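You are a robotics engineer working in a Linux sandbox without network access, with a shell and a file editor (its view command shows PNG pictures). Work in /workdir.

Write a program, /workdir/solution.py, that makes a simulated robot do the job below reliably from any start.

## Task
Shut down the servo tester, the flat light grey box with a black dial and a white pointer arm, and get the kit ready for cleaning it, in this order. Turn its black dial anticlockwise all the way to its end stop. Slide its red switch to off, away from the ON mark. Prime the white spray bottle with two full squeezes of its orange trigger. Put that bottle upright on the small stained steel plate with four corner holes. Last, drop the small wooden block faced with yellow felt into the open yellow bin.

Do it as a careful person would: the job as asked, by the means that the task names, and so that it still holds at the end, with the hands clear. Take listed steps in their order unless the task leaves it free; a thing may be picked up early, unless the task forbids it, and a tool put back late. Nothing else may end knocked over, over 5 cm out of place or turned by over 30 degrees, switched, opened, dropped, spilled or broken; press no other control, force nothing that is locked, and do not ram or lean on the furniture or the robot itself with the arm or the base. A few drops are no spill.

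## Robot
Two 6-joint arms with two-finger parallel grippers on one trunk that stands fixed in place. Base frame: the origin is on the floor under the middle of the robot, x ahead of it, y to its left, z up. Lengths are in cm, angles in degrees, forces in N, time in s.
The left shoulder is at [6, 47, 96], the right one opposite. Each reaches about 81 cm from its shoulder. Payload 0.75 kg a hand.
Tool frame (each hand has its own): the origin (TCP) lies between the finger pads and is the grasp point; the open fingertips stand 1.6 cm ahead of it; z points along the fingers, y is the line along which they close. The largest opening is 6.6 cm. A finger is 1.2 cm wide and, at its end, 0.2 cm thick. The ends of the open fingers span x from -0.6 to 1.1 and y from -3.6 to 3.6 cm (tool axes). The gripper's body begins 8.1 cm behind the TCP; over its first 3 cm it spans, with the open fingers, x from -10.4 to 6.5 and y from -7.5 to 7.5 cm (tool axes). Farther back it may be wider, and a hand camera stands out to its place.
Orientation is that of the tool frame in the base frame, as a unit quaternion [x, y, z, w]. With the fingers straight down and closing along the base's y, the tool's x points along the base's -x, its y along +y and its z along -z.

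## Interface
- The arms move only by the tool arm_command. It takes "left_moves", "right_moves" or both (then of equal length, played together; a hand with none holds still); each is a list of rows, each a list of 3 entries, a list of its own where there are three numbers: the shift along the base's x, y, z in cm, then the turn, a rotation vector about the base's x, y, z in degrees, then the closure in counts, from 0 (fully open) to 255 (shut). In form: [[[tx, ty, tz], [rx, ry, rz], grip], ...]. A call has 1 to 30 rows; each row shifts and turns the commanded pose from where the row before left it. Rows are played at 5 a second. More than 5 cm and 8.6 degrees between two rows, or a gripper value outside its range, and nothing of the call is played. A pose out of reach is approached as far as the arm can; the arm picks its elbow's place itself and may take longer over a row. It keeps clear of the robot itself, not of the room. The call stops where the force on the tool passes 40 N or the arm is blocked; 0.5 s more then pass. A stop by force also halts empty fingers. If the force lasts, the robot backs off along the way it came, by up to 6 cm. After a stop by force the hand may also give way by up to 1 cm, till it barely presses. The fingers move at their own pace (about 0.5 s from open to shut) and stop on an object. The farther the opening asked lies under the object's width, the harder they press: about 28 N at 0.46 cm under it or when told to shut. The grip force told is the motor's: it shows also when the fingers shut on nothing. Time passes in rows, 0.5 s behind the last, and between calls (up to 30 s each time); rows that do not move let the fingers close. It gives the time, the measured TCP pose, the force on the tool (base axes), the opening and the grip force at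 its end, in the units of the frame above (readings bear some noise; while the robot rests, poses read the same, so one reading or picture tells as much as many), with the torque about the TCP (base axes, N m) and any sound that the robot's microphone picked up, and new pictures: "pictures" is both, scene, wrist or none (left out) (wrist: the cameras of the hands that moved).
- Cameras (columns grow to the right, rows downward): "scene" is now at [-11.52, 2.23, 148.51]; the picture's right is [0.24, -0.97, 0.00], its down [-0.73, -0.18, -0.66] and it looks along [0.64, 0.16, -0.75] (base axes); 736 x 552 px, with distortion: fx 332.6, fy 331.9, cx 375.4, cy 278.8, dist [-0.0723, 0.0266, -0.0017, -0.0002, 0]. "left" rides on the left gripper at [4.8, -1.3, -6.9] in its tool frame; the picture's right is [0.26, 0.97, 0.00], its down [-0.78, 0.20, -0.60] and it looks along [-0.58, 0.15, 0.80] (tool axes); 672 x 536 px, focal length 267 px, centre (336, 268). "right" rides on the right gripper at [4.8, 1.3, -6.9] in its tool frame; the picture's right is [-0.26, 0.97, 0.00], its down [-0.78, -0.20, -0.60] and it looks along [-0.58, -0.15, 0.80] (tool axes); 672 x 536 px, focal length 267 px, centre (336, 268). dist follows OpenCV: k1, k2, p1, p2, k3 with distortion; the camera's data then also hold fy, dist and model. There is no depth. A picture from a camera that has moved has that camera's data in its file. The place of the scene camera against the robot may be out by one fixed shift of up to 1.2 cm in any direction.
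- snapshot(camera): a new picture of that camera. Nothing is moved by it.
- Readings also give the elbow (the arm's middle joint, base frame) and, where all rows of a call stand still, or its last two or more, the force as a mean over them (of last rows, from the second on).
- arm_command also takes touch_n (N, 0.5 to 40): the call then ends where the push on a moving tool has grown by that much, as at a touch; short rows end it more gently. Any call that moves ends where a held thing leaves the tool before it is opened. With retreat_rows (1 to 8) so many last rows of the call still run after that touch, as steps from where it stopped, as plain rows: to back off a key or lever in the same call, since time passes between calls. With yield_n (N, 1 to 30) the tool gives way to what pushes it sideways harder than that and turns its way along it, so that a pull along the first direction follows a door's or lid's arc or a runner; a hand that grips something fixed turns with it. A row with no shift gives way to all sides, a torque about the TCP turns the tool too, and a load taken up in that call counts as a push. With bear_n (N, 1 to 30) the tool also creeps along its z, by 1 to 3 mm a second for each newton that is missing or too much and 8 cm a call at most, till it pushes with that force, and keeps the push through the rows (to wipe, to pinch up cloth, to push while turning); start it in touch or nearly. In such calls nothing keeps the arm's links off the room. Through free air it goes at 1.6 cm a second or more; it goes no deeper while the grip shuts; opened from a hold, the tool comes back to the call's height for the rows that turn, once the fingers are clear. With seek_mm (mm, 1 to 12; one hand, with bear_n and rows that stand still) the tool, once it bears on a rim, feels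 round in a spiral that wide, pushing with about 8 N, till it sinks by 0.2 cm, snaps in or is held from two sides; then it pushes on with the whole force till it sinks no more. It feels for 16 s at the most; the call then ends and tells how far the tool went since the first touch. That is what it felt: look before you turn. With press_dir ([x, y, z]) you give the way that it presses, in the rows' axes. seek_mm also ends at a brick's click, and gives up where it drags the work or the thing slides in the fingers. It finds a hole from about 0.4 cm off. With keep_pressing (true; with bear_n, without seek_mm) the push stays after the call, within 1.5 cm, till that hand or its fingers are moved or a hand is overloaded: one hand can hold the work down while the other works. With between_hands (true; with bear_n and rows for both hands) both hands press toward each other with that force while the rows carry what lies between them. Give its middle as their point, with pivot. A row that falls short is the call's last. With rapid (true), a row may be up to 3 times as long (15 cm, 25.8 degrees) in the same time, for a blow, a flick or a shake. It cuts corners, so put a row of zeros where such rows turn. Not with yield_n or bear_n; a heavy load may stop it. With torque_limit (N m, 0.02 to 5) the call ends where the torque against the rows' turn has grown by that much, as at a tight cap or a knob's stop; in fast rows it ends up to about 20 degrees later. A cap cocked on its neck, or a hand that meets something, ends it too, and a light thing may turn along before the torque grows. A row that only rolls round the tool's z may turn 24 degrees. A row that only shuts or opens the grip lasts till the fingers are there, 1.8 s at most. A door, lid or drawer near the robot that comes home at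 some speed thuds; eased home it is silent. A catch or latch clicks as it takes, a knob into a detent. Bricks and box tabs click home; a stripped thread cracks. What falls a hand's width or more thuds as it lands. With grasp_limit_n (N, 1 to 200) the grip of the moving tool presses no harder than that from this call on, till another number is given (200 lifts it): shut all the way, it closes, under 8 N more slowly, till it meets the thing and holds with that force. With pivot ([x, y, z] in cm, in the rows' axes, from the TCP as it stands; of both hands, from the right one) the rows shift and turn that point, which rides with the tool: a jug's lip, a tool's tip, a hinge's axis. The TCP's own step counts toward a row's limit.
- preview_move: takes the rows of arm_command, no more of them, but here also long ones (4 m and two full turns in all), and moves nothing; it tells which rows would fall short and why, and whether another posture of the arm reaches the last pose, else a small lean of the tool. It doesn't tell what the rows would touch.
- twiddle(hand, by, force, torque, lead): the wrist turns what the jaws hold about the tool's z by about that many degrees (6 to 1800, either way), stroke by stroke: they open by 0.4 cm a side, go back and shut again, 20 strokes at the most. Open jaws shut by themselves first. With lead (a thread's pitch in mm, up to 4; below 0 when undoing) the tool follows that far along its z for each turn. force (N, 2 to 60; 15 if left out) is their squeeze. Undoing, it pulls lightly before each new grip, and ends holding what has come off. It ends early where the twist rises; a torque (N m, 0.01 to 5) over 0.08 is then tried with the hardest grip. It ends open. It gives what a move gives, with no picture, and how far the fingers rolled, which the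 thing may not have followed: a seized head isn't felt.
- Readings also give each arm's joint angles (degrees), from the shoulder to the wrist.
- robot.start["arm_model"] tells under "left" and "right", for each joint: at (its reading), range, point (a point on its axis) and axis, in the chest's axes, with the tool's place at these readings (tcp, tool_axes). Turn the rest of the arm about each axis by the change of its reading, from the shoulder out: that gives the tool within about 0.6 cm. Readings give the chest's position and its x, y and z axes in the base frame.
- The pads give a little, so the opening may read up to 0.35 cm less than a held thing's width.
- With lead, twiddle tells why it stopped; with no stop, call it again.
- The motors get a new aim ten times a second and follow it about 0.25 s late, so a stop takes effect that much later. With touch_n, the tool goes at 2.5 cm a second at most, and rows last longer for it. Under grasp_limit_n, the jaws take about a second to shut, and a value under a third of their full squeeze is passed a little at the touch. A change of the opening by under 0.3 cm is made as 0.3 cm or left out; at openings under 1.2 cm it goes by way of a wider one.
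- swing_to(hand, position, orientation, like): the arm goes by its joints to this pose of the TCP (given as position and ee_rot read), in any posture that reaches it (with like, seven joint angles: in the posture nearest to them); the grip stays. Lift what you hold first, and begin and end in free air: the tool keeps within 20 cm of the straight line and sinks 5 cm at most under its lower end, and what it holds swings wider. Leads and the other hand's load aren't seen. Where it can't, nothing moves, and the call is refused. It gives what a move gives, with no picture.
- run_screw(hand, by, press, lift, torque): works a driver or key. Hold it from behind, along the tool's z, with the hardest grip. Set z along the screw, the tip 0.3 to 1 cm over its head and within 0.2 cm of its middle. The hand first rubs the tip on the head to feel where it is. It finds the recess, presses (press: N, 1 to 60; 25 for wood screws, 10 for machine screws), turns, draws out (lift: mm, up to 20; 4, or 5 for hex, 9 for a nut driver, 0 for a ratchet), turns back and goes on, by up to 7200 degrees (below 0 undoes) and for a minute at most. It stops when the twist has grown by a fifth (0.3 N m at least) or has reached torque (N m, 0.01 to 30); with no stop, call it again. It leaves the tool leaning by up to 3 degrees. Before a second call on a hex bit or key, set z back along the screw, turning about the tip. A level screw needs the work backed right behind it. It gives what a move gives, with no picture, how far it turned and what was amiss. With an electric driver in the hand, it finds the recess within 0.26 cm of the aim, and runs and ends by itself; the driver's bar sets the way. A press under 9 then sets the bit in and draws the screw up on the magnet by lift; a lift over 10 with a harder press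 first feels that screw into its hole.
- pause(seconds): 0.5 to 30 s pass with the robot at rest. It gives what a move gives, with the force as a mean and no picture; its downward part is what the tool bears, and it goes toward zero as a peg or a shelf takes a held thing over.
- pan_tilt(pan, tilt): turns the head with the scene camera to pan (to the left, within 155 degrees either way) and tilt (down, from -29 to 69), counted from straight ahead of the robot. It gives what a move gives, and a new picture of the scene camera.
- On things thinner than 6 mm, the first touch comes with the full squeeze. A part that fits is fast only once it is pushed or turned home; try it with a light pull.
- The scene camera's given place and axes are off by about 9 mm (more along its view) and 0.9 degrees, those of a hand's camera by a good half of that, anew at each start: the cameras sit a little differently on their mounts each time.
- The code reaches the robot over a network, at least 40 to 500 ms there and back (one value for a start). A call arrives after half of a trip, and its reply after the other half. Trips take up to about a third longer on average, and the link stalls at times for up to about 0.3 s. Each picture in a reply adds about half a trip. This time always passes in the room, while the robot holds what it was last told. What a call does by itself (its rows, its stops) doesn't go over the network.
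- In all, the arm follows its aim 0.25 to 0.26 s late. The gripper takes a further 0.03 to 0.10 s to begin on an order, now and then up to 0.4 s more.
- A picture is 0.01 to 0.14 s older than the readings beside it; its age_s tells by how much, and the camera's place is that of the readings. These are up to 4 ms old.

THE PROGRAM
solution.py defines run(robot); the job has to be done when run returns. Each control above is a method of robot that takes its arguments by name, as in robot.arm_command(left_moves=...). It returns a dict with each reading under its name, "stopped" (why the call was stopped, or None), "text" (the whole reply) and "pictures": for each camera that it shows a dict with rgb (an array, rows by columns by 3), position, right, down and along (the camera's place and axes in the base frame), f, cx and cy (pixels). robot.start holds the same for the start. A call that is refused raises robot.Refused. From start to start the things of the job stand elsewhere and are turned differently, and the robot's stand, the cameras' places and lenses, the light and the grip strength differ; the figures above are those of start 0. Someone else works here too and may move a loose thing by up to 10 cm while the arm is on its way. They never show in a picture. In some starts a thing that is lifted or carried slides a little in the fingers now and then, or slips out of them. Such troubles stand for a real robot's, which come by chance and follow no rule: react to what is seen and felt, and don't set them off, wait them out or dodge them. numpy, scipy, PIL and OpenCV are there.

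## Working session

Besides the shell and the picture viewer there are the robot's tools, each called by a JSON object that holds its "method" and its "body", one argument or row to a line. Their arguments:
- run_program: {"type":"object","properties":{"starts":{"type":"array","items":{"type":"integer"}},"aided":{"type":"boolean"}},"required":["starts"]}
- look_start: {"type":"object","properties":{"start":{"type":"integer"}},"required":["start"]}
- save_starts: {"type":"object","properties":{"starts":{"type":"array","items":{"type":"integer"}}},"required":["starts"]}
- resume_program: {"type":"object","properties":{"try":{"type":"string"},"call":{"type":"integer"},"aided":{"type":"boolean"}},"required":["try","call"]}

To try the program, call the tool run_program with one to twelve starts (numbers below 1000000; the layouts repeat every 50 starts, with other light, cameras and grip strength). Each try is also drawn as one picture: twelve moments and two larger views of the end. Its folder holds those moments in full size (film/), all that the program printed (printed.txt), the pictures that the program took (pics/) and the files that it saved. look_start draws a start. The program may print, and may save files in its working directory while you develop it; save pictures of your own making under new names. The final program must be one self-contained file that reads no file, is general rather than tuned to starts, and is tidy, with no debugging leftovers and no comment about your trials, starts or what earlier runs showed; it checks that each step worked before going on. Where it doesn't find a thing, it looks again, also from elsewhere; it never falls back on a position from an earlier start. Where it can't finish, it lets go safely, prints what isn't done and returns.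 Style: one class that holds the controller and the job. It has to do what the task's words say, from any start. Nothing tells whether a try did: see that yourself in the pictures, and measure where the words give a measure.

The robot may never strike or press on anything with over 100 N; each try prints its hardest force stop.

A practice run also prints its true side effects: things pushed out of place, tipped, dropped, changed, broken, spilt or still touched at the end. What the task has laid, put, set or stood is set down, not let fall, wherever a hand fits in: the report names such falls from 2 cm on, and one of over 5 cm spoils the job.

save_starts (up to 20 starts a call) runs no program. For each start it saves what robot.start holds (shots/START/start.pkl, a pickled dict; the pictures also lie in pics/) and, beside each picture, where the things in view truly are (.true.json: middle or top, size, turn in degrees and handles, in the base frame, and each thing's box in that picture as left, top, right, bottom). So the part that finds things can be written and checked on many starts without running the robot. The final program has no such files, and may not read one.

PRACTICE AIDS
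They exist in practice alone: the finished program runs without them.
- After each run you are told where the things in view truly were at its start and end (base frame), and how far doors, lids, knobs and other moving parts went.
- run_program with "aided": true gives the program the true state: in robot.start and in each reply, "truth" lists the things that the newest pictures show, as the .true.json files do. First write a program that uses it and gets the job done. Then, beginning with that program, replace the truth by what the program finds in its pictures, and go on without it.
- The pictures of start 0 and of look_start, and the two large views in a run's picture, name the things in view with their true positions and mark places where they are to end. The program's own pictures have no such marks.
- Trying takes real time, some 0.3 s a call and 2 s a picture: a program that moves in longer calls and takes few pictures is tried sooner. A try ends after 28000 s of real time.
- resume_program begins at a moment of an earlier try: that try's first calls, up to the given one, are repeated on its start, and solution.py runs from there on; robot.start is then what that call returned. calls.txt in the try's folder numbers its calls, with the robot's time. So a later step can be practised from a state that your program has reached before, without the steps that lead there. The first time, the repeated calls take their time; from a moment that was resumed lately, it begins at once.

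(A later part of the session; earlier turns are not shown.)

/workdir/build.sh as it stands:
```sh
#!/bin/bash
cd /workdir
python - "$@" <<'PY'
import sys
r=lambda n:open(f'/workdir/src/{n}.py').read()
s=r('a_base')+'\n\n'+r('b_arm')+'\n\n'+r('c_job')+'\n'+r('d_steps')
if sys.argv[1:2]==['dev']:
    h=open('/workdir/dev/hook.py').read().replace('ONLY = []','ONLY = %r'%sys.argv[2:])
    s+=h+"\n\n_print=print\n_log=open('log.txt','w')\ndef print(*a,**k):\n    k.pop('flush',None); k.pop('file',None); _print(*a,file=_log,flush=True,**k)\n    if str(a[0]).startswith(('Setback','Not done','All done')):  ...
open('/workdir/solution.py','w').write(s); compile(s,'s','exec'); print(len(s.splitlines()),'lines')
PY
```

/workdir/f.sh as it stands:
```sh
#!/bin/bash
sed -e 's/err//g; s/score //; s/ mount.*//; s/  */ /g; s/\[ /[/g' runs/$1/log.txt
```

```bash
cd /workdir && cp solution.py final_050.py && cp -r src src_v7 && cat dev/hook.py | head -150; cat dev/dl.py; grep -l "left the tool" runs/04[4-8]*/log.txt runs/04[4-9]*/printed.txt 2>/dev/null
```

```text
import sys, time, json, traceback
sys.path.insert(0, '/workdir/dev')
import lib
np.set_printoptions(linewidth=200, suppress=True, precision=2)
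G = globals()
ONLY = []
def tilt_of(pose): return np.degrees(np.arccos(np.clip(pose[2, 2], -1, 1)))


class Spy:
    def __init__(s, robot):
        s.r = robot; s.start = robot.start; s.Refused = robot.Refused; s.truth = {}; s.n = 0; s.note(robot.start); s.time = 0
    def note(s, r):
        for t in r.get('truth', []):
            o = s.truth.get(t['name'])
            if o and t['name'] in lib.NAMES.values() and 'centre' in t and norm(np.subtract(t['centre'], o['centre'])) > 0.8:
                print('      [%d] MOVED' % s.n, t['name'][-6:], np.round(o['centre'], 1), '>', np.round(t['centre'], 1), 'yaw', o.get('yaw'), '>', t.get('yaw'), t.get('tilt', ''))
            if o and t['name'] in ('servo horn', 'servo dial') and o.get('now') != t.get('now'): print('      [%d]' % s.n, t['name'], o.get('now'), '>', t.get('now'))
            s.truth[t['name']] = t
        if 'left_force' in r: s.force = {h: r[h + '_force'] for h in ('left', 'right')}
        s.time = r.get('time', getattr(s, 'time', 0))
        return r
    def __getattr__(s, name):
        def f(**k):
            s.n += 1
            r = s.note(getattr(s.r, name)(**k))
            if 'heard' in r.get('text', ''): print('      [%d] heard' % s.n, r['text'].split('heard')[-1][:60].strip())
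            if r.get('stopped'): print('      [%d] STOPPED' % s.n, r['stopped'], [(r[h + '_position'], r[h + '_force'], r[h + '_joint angles']) for h in ('left', 'right') if h + '_moves' in k or k.get('hand') == h])
            return r
        return f


class DevJob(Job):
    ims = []
    def say(s, *a): print('%5.1f [%d]' % (s.robot.time, s.robot.n), *a, flush=True)
    def err(s, thing):
        if thing.pose is None: return '-'
        try: T = lib.true_pose(G, s.robot.truth, thing.name)
        except KeyError: return '(%.1f %.1f %.1f y%.0f t%.0f)' % (*thing.pose[:3, 3], bearing(thing.pose[:2, 0]), tilt_of(thing.pose))
        e = thing.pose[:3, 3] - T[:3, 3]
        return 'err(%.1f %.1f %.1f y%.0f t%.0f)' % (*e, wrap(bearing(thing.pose[:2, 0]) - bearing(T[:2, 0]), 360 if thing.name in ('bottle', 'tester') else 180), tilt_of(thing.pose))
    def attempt(s, name, step):
        if ONLY and not any(w in name for w in ONLY): return True
        def logged():
            s.say('==', name)
            r = step(); s.say('   ->', r); return r
        return super().attempt(name, logged)
    def survey(s, *needed):
        t = time.process_time()
        try: super().survey(*needed)
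        finally: s.say('survey %.1fs' % (time.process_time() - t), 'roll %d' % (90 * [m is s.block.parts for m in s.block.tumbled].index(True)) if any(m is s.block.parts for m in s.block.tumbled) else '', ' '.join('%s %.2f %s' % (t.name, t.merit, s.err(t)) for t in s.things))
    def approach(s, p, *a, **k):
        if p:
            z = p.poses[1][:3, 2]
            s.say('plan', p.thing.name, p.hand.name, 'flip', p.flip, 'cost %.2f' % p.cost, 'heading %.0f lean %.0f' % (bearing(-p.poses[1][:2, 0] + z[:2]), 180 - tilt_of(p.poses[1])), p.start.round(), 'goal', p.stations[-1][:2, 3].round() if len(p.stations) else '')
        return super().approach(p, *a, **k)
    def lift(s, hand, level):
        super().lift(hand, level); s.say('  lifted %.1f' % (hand.load.thing.pose[2, 3] - hand.load.height), 'gap', hand.gap)
    tumbles = 0
    def keep_bottle(s):
        return True if 'tumble' in ONLY else super().keep_bottle()
    def bring(s, hand, goal):
        if 'tumble' in ONLY and hand.load.thing is s.block and s.block_taken and not s.tumbles:
            s.tumbles = 1; rng = np.random.default_rng(int(abs(s.robot.start['left_position'][0] * 1000 + s.robot.start['right_position'][1] * 100)))
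            s.lift(hand, HOVER); start = s.block.pose
            for _ in range(200):
                pose = raised(start, rng.uniform(2, 5)) @ about((0, 0, 1.85), turn('x', rng.choice([-1, 1]) * rng.uniform(45, 70)))
                q = s.course(hand, [raised(start, 4) @ hand.load.grasp, pose @ hand.load.grasp], 3)
                if smooth(q) and strain(q).max() < 1 and s.clearance(hand, q, s.block) > 1: break
            else: return super().bring(hand, goal)
            s.carry(hand, raised(start, 4), pose); s.grip(hand, OPEN_GAP); s.call(s.robot.pause, seconds=1); s.grip(hand, 0)
            raise RuntimeError('test drop')
        return super().bring(hand, goal)
    def make_room(s, *a):
        t = time.process_time(); r = super().make_room(*a)
        if r or time.process_time() - t > 3: s.say('ROOM', r, '%.0fs' % (time.process_time() - t))
        return r
    def settle(s, hand, goal, *a):
        try: super().settle(hand, goal, *a)
        except RuntimeError:
            want = solve(hand, goal @ inv(hand.skew), np.sign(hand.joints[4]))
            s.say('  SETTLE miss', step_between(hand.pose @ hand.skew, goal)[0], 'q', hand.joints, 'dq', want - hand.joints, 'lead', hand.lead, 'F', s.robot.force[hand.name]); raise
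    def look(s, hand, thing, *a, **k):
        try: return super().look(hand, thing, *a, **k)
        finally:
            f, parts, view, place = LAST
            s.say('  look', thing.name, 'score %.2f seen %.2f' % (f.score, f.seen), s.err(thing), 'd', f.state[[0, 1, 2, 5]], 'skew', np.concatenate(step_between(np.eye(4), hand.skew)).round(1), 'mount', step_between(hand.given_mount, hand.mount)[0])
            s.keep(thing.name)
    def keep(s, name):
        f, parts, view, place = LAST
        s.ims.append(lib.label(lib.draw(G, parts, view, place(f.state) if not hasattr(f, 'placed') else f.placed, 300, 25), '%d %s %.2f' % (s.robot.n, name, f.score)))
    def see_at_hand(s, hand, thing, *a):
        r = super().see_at_hand(hand, thing, *a); f = LAST[0]; s.say('  load score %.2f seen %.2f' % (f.score, f.seen), f.state.round(1), s.bot() if thing is s.bottle else ''); s.keep('load'); return r
    def bot(s):
        b, t = s.robot.truth.get(lib.NAMES['bottle']), s.robot.truth.get(lib.NAMES['bottle'] + ' trigger')
        return 'true %s yaw %s tilt %s' % (np.round(b['centre'], 1), b.get('yaw'), b.get('tilt')) if b else ''
    def close_in(s, plan):
        super().close_in(plan); m, r = step_between(plan.hand.pose @ plan.hand.skew, plan.thing.pose @ plan.grasp); s.say('  closed in, miss', m, r.round(1), s.bot() if plan.thing is s.bottle else '')
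    def pinch(s, hand, *a):
        try: super().pinch(hand, *a)
        finally: s.say('  pinch gap', hand.gap)
    def move(s, hand, *goals, **k):
        r = super().move(hand, *goals, **k)
        if k.get('openings'): s.say('  squeeze gap', hand.gap, 'miss', (inv(goals[-1]) @ hand.pose @ hand.skew)[:3, 3].round(1), s.bot())
        if hand.load and k.get('pace') != 0.5: s.say('  carried, miss', *step_between(goals[-1], hand.pose @ hand.skew), 'q', hand.joints[1:3], 'F', s.robot.force[hand.name])
        if k.get('pace') in (0.3, 0.5): s.say('  slow move miss', step_between(hand.pose @ hand.skew, goals[-1])[0], 'gap', hand.gap)
        return r


def _wrap(name):
    f = G[name]
    def g(*a, **k):
        r = f(*a, **k); print('        ', name, r); return r
    G[name] = g
for _n in ('dial_mark', 'switch_travel', 'bin_filled'): _wrap(_n)
_locate = locate
LAST = None
def locate(parts, view, place, cov, rng, effort=8):
    f = _locate(parts, view, place, cov, rng, effort)
    f.placed = place(f.state)
    v = Record(**vars(view))
    G['LAST'] = (f, parts, v, place)
    return f


def run(robot):
    job = DevJob(Spy(robot))
    try: job.run()
    except Exception: traceback.print_exc(file=sys.stdout); raise
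    finally:
        if job.ims: lib.sheet(job.ims, 'looks.png', 6)
        print('cpu %.0f s' % time.process_time())
import re,glob,sys
for f in sorted(glob.glob(f'runs/{sys.argv[1]}*/log.txt')):
    t=open(f).read().split('== slide')[0]
    print(f[5:-8])
    for seg in t.split('== turn')[1:]:
        p=re.search(r'plan (\w+).*?cost ([\d.]+) heading (-?\d+) lean (\d+)',seg)
        d=re.findall(r'servo dial ([-\d.]+) > ([-\d.]+)',seg)
        print('   ',p and p.groups(),'marks',re.findall(r'dial_mark (\S+)',seg),'dial',d and (d[0][0],min(float(b) for a,b in d),d[-1][1]),re.findall(r'heard : (.*)',seg),re.findall(r'Setback.*',seg),'last look',re.findall(r'look tester score ([\d.]+)',seg)[-1:])
runs/047_start332/log.txt
runs/047_start338/log.txt
runs/048_start312/log.txt
runs/044_start38/printed.txt
runs/047_start332/printed.txt
runs/047_start338/printed.txt
runs/048_start312/printed.txt
```

```bash
cd /workdir && ./f.sh 047_start338 | cut -c1-250 | head -40; ./build.sh dev dial
```

```text
 [1] servo horn 20.1 > 20.0
 4.8 [3] == turn the dial to its stop
 6.2 [5] survey 3.7s bottle 0.41 (1.3 -0.2 0.0 y-1 t0) block 0.74 (1.3 0.2 0.0 y-1 t0) bin 0.60 (1.5 0.2 0.0 y-2 t0) tester 0.33 (0.8 -0.0 0.0 y-1 t0) plate 0.45 (1.1 0.1 0.0 y-1 t0)
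 6.2 [5] plan tester right flip 1 cost 3.72 heading 14 lean 36 [18. 0. 99. -4. 45. 6.] goal [61. -35.]
 14.4 [9] look tester 0.50 seen 1.00 (0.5 -0.5 -0.0 y-0 t0) d [-0.35 -0.49 -0.01 0.61] skew [-0.4 -0.3 -0.1 1.1 -0.7 -1.4]
 17.2 [12] look tester 0.46 seen 0.99 (0.5 -0.7 -0.0 y-1 t0) d [-0.02 -0.2 -0. -0.36] skew [-0.4 -0.3 -0.1 1.2 -0.5 -1.4]
 18.9 [14] look tester 0.41 seen 0.93 (0.4 -0.8 -0.0 y-1 t0) d [-0.02 -0.08 0. -0.31] skew [-0.4 -0.3 -0.1 1.3 -0.4 -1.3]
 dial_mark -18.0
 23.4 [18] closed in, miss [-0.04 -0.06 -0.01] [0.1 0. -0.2] 
 [19] servo dial 80.0 > 79.8
 [20] servo horn 20.0 > 19.9
 26.7 [20] pinch gap 2.35
 [21] servo dial 79.8 > 30.8
 [21] servo horn 19.9 > -29.2
 [21] heard : click
 [22] servo dial 30.8 > 30.6
 [23] servo horn -29.2 > -29.3
 35.3 [25] look tester 0.47 seen 0.98 (0.3 -0.2 -0.4 y-2 t2) d [0. -0.01 0. 1.56] skew [0.6 -0.2 0.5 0.7 0.7 0.6]
 dial_mark 31.5
 35.3 [25] -> False
 41.0 [28] == turn the dial to its stop
 41.0 [29] survey 0.5s bottle 0.60 (0.7 -0.9 0.0 y-1 t0) block 1.14 (0.9 -0.5 0.0 y-0 t0) bin 0.85 (1.0 -0.5 0.0 y-1 t0) tester 0.46 (0.5 -0.8 0.0 y-1 t0) plate 0.65 (0.7 -0.7 0.0 y-1 t0)
 41.0 [29] plan tester right flip 1 cost 3.42 heading 16 lean 24 [16. 9. 81. -0. 66. 0.] goal [60. -36.]
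 44.6 [32] look tester 0.53 seen 1.00 (0.4 -0.6 -0.0 y-0 t0) d [-0.02 0.22 -0.01 0.45] skew [-0.3 -0.6 -0.2 1.7 -0.5 -0.7]
 [33] servo horn -29.3 > -29.4
 48.0 [35] look tester 0.45 seen 0.96 (0.4 -0.8 -0.0 y-1 t0) d [-0. -0.23 0. -0.39] skew [-0.3 -0.6 -0.2 1.9 -0.4 -0.6]
 49.6 [37] look tester 0.37 seen 0.93 (0.4 -0.9 -0.0 y-1 t0) d [-0.04 -0.08 -0. -0.27] skew [-0.2 -0.6 -0.2 2. -0.3 -0.6]
 dial_mark 30.0
 54.5 [41] closed in, miss [-0.07 0.01 0.04] [-0.1 0. 0.2] 
 [42] servo dial 30.6 > 30.5
 58.0 [43] pinch gap 2.35
 [44] servo dial 30.5 > 26.8
 [44] servo horn -29.4 > -33.0
 [44] STOPPED stopped in row 4 (right hand): the held thing left the tool; the commanded pose is now the measured one [([57.37, -31.58, 95.05], [3.6, 0.3, 3.7], [15.2, 21.5, 0.0, 85.1, 5.4, 48.9, -7.2])]
Setback (turn the dial to its stop): stopped in row 4 (right hand): the held thing left the tool; the commanded pose is now the measured one
 [46] servo horn -33.0 > -33.1
 64.7 [47] == turn the dial to its stop
 64.7 [48] survey 0.5s bottle 0.65 (0.6 -1.0 0.0 y-1 t0) block 1.12 (0.8 -0.6 0.0 y-0 t0) bin 0.83 (1.0 -0.7 0.0 y-1 t0) tester 0.44 (0.4 -0.9 0.0 y-1 t0) plate 0.64 (0.6 -0.8 0.0 y-1 t0)
 64.7 [48] plan tester right flip 1 cost 3.89 heading 16 lean 36 [16. -2. 101. -0. 45. 0.] goal [60. -36.]
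 69.7 [52] look tester 0.50 seen 1.00 (0.4 -0.7 -0.0 y-1 t0) d [0.01 0.17 -0.01 -0. ] skew [-0.3 -0.5 -0.2 1.3 -0.4 -1. ]
1666 lines
```

{"method": "run_program", "body": {
  "starts": [43,46,49],
  "aided": true
}}

```text
start 43: the program ran to its end; ended at 40 s after 29 calls; force stops 0; side effects: none; picture: runs/051_start43/film.png
truly, at the start (base frame, cm): servo dial middle [52.4, -31.1, 94.3], turned to 80.0 degrees (shut 0.0, open 120.0); servo tester switch middle [50.6, -27.6, 93.8], slid to 1.0 (shut 0.0, open 1.0); flux remover bottle trigger middle [45.9, -17.8, 108.0], turned to -0.0 degrees (shut 0.0, open 20.0); flux remover bottle middle [44.5, -15.1, 101.2], turned 117.0 degrees; steel plate middle [57.2, 4.0, 90.2], turned 89.0 degrees; felt block middle [45.3, 4.4, 91.8], turned 57.0 degrees; parts bin middle [46.9, 31.2, 92.6], turned -112.0 degrees; sanding block middle [49.0, 51.0, 91.5], turned -85.0 degrees; vice screw bar middle [33.6, 72.0, 94.6], turned to 0.0 degrees (shut 0.0, open 200.0); vice jaw middle [41.1, 72.0, 97.0], slid to 0.0 (shut 0.0, open 8.0); sweep key middle [49.5, -34.2, 93.4], slid to -0.0 (shut 0.0, open 0.2); servo tester middle [53.0, -35.0, 92.7], turned -90.0 degrees; servo horn middle [53.6, -39.8, 95.8], turned to 20.1 degrees (shut -70.0, open 70.0); printed panel middle [62.0, 51.0, 90.6], turned -87.0 degrees
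truly, at the end (base frame, cm): servo dial middle [52.3, -31.3, 94.3], turned to 0.0 degrees (shut 0.0, open 120.0); servo tester switch middle [50.5, -27.8, 93.8], slid to 1.0 (shut 0.0, open 1.0); flux remover bottle trigger middle [45.9, -17.8, 108.0], turned to -0.0 degrees (shut 0.0, open 20.0); flux remover bottle middle [44.5, -15.1, 101.2], turned 117.0 degrees; steel plate middle [57.2, 4.0, 90.2], turned 89.0 degrees; felt block middle [45.3, 4.4, 91.8], turned 57.0 degrees; parts bin middle [46.9, 31.2, 92.6], turned -112.0 degrees; vice screw bar middle [33.6, 72.0, 94.6], turned to 0.0 degrees (shut 0.0, open 200.0); vice jaw middle [41.1, 72.0, 97.0], slid to 0.0 (shut 0.0, open 8.0); sanding block middle [49.0, 51.0, 91.5], turned -85.0 degrees; servo horn middle [53.3, -38.9, 95.8], turned to -60.0 degrees (shut -70.0, open 70.0); sweep key middle [49.5, -34.4, 93.4], slid to -0.0 (shut 0.0, open 0.2); servo tester middle [53.0, -35.1, 92.7], turned -89.0 degrees; printed panel middle [62.0, 51.0, 90.6], turned -87.0 degrees
truly, parts that move: servo dial turns from 0 (shut) to 120 (open) degrees: 80 at the start, -0 to 80 on the way, 0 at the end; servo tester switch slides from 0 (shut) to 10 (open) mm: 10 at the start, 10 to 10 on the way, 10 at the end; flux remover bottle trigger turns from 0 (shut) to 20 (open) degrees: -0 at the start, -0 to -0 on the way, -0 at the end; vice screw bar turns from 0 (shut) to 200 (open) degrees: 0 at the start, 0 to 0 on the way, 0 at the end; vice jaw slides from 0 (shut) to 80 (open) mm: 0 at the start, 0 to 0 on the way, 0 at the end; sweep key slides from 0 (shut) to 2 (open) mm: -0 at the start, -0 to -0 on the way, -0 at the end; servo horn turns from -70 (shut) to 70 (open) degrees: 20.1 at the start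, -60 to 20.1 on the way, -60 at the end; test key slides from 0 (shut) to 2 (open) mm: -0 at the start, -0 to -0 on the way, -0 at the end
All done.

start 46: the program ran to its end; ended at 48 s after 28 calls; force stops 0; side effects: none; picture: runs/051_start46/film.png
truly, at the start (base frame, cm): servo dial middle [42.4, -31.1, 94.3], turned to 80.0 degrees (shut 0.0, open 120.0); servo tester switch middle [40.6, -27.6, 93.8], slid to 1.0 (shut 0.0, open 1.0); flux remover bottle trigger middle [47.0, -5.9, 108.0], turned to -0.0 degrees (shut 0.0, open 20.0); flux remover bottle middle [47.7, -8.9, 101.2], turned -77.0 degrees; steel plate middle [45.1, 5.8, 90.2], turned 85.0 degrees; felt block middle [33.0, 3.1, 91.8], turned 63.0 degrees; parts bin middle [43.4, 26.6, 92.6], turned -156.0 degrees; sanding block middle [39.0, 51.0, 91.5], turned -85.0 degrees; sweep key middle [39.5, -34.2, 93.4], slid to -0.0 (shut 0.0, open 0.2); vice jaw middle [31.1, 72.0, 97.0], slid to 0.0 (shut 0.0, open 8.0); servo tester middle [43.0, -35.0, 92.7], turned -90.0 degrees; servo horn middle [43.6, -39.8, 95.8], turned to 20.1 degrees (shut -70.0, open 70.0); vice screw bar middle [23.6, 72.0, 94.6], turned to 0.0 degrees (shut 0.0, open 200.0); printed panel middle [52.0, 51.0, 90.6], turned -87.0 degrees; servo middle [60.7, 53.0, 92.0], turned -96.0 degrees; servo middle [60.7, 60.5, 92.0], turned -88.0 degrees
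truly, at the end (base frame, cm): servo dial middle [42.8, -31.3, 94.3], turned to 0.1 degrees (shut 0.0, open 120.0); servo tester switch middle [40.9, -27.8, 93.8], slid to 1.0 (shut 0.0, open 1.0); flux remover bottle trigger middle [47.0, -5.9, 108.0], turned to -0.0 degrees (shut 0.0, open 20.0); flux remover bottle middle [47.7, -8.9, 101.2], turned -77.0 degrees; steel plate middle [45.1, 5.8, 90.2], turned 85.0 degrees; felt block middle [33.0, 3.1, 91.8], turned 63.0 degrees; parts bin middle [43.4, 26.6, 92.6], turned -156.0 degrees; sanding block middle [39.0, 51.0, 91.5], turned -85.0 degrees; vice jaw middle [31.1, 72.0, 97.0], slid to 0.0 (shut 0.0, open 8.0); servo horn middle [43.8, -38.9, 95.8], turned to -59.9 degrees (shut -70.0, open 70.0); vice screw bar middle [23.6, 72.0, 94.6], turned to 0.0 degrees (shut 0.0, open 200.0); sweep key middle [39.9, -34.4, 93.4], slid to -0.0 (shut 0.0, open 0.2); servo tester middle [43.5, -35.2, 92.7], turned -89.0 degrees; printed panel middle [52.0, 51.0, 90.6], turned -87.0 degrees; test key middle [57.9, -46.0, 93.0], slid to -0.0 (shut 0.0, open 0.2); spare fuse middle [58.0, -55.5, 91.8], turned -90.0 degrees
truly, parts that move: servo dial turns from 0 (shut) to 120 (open) degrees: 80 at the start, 0.1 to 80.6 on the way, 0.1 at the end; servo tester switch slides from 0 (shut) to 10 (open) mm: 10 at the start, 10 to 10 on the way, 10 at the end; flux remover bottle trigger turns from 0 (shut) to 20 (open) degrees: -0 at the start, -0 to -0 on the way, -0 at the end; sweep key slides from 0 (shut) to 2 (open) mm: -0 at the start, -0 to -0 on the way, -0 at the end; vice jaw slides from 0 (shut) to 80 (open) mm: 0 at the start, 0 to 0 on the way, 0 at the end; servo horn turns from -70 (shut) to 70 (open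) degrees: 20.1 at the start, -59.9 to 20.4 on the way, -59.9 at the end; vice screw bar turns from 0 (shut) to 200 (open) degrees: 0 at the start, 0 to 0 on the way, 0 at the end; test key slides from 0 (shut) to 2 (open) mm: -0 at the start, -0 to -0 on the way, -0 at the end
All done.

start 49: the program ran to its end; ended at 43 s after 27 calls; force stops 0; side effects: none; picture: runs/051_start49/film.png
truly, at the start (base frame, cm): servo dial middle [42.4, -31.1, 94.3], turned to 80.0 degrees (shut 0.0, open 120.0); servo tester switch middle [40.6, -27.6, 93.8], slid to 1.0 (shut 0.0, open 1.0); flux remover bottle trigger middle [50.8, -10.5, 108.0], turned to -0.0 degrees (shut 0.0, open 20.0); flux remover bottle middle [53.2, -12.4, 101.2], turned -38.0 degrees; steel plate middle [46.8, 4.9, 90.2], turned -79.0 degrees; felt block middle [34.0, 13.8, 91.8], turned -124.0 degrees; parts bin middle [41.5, 33.6, 92.6], turned 2.0 degrees; sanding block middle [39.0, 51.0, 91.5], turned -85.0 degrees; sweep key middle [39.5, -34.2, 93.4], slid to -0.0 (shut 0.0, open 0.2); servo horn middle [43.6, -39.8, 95.8], turned to 20.1 degrees (shut -70.0, open 70.0); vice jaw middle [31.1, 72.0, 97.0], slid to 0.0 (shut 0.0, open 8.0); servo tester middle [43.0, -35.0, 92.7], turned -90.0 degrees; vice screw bar middle [23.6, 72.0, 94.6], turned to 0.0 degrees (shut 0.0, open 200.0); printed panel middle [52.0, 51.0, 90.6], turned -87.0 degrees; servo middle [60.7, 53.0, 92.0], turned -96.0 degrees; servo middle [60.7, 60.5, 92.0], turned -88.0 degrees
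truly, at the end (base frame, cm): servo dial middle [42.8, -31.1, 94.3], turned to 0.0 degrees (shut 0.0, open 120.0); servo tester switch middle [40.9, -27.7, 93.8], slid to 1.0 (shut 0.0, open 1.0); flux remover bottle trigger middle [50.8, -10.5, 108.0], turned to -0.0 degrees (shut 0.0, open 20.0); flux remover bottle middle [53.2, -12.4, 101.2], turned -38.0 degrees; steel plate middle [46.8, 4.9, 90.2], turned -79.0 degrees; felt block middle [34.0, 13.8, 91.8], turned -124.0 degrees; parts bin middle [41.5, 33.6, 92.6], turned 2.0 degrees; sanding block middle [39.0, 51.0, 91.5], turned -85.0 degrees; vice jaw middle [31.1, 72.0, 97.0], slid to 0.0 (shut 0.0, open 8.0); servo horn middle [44.1, -38.7, 95.8], turned to -59.9 degrees (shut -70.0, open 70.0); vice screw bar middle [23.6, 72.0, 94.6], turned to 0.0 degrees (shut 0.0, open 200.0); sweep key middle [40.1, -34.4, 93.4], slid to -0.0 (shut 0.0, open 0.2); servo tester middle [43.7, -35.0, 92.7], turned -87.0 degrees; printed panel middle [52.0, 51.0, 90.6], turned -87.0 degrees; test key middle [57.9, -46.0, 93.0], slid to -0.0 (shut 0.0, open 0.2); spare fuse middle [58.0, -55.5, 91.8], turned -90.0 degrees
truly, parts that move: servo dial turns from 0 (shut) to 120 (open) degrees: 80 at the start, 0 to 80.4 on the way, 0 at the end; servo tester switch slides from 0 (shut) to 10 (open) mm: 10 at the start, 10 to 10 on the way, 10 at the end; flux remover bottle trigger turns from 0 (shut) to 20 (open) degrees: -0 at the start, -0 to -0 on the way, -0 at the end; sweep key slides from 0 (shut) to 2 (open) mm: -0 at the start, -0 to -0 on the way, -0 at the end; servo horn turns from -70 (shut) to 70 (open) degrees: 20.1 at the start, -59.9 to 20.2 on the way, -59.9 at the end; vice jaw slides from 0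 (shut) to 80 (open) mm: 0 at the start, 0 to 0 on the way, 0 at the end; vice screw bar turns from 0 (shut) to 200 (open) degrees: 0 at the start, 0 to 0 on the way, 0 at the end; test key slides from 0 (shut) to 2 (open) mm: -0 at the start, -0 to -0 on the way, -0 at the end
All done.
```

```bash
cd /workdir && ./build.sh && cmp solution.py final_050.py && cmp solution.py runs/050_start45/solution.py && echo same
```

```text
1525 lines
same
```

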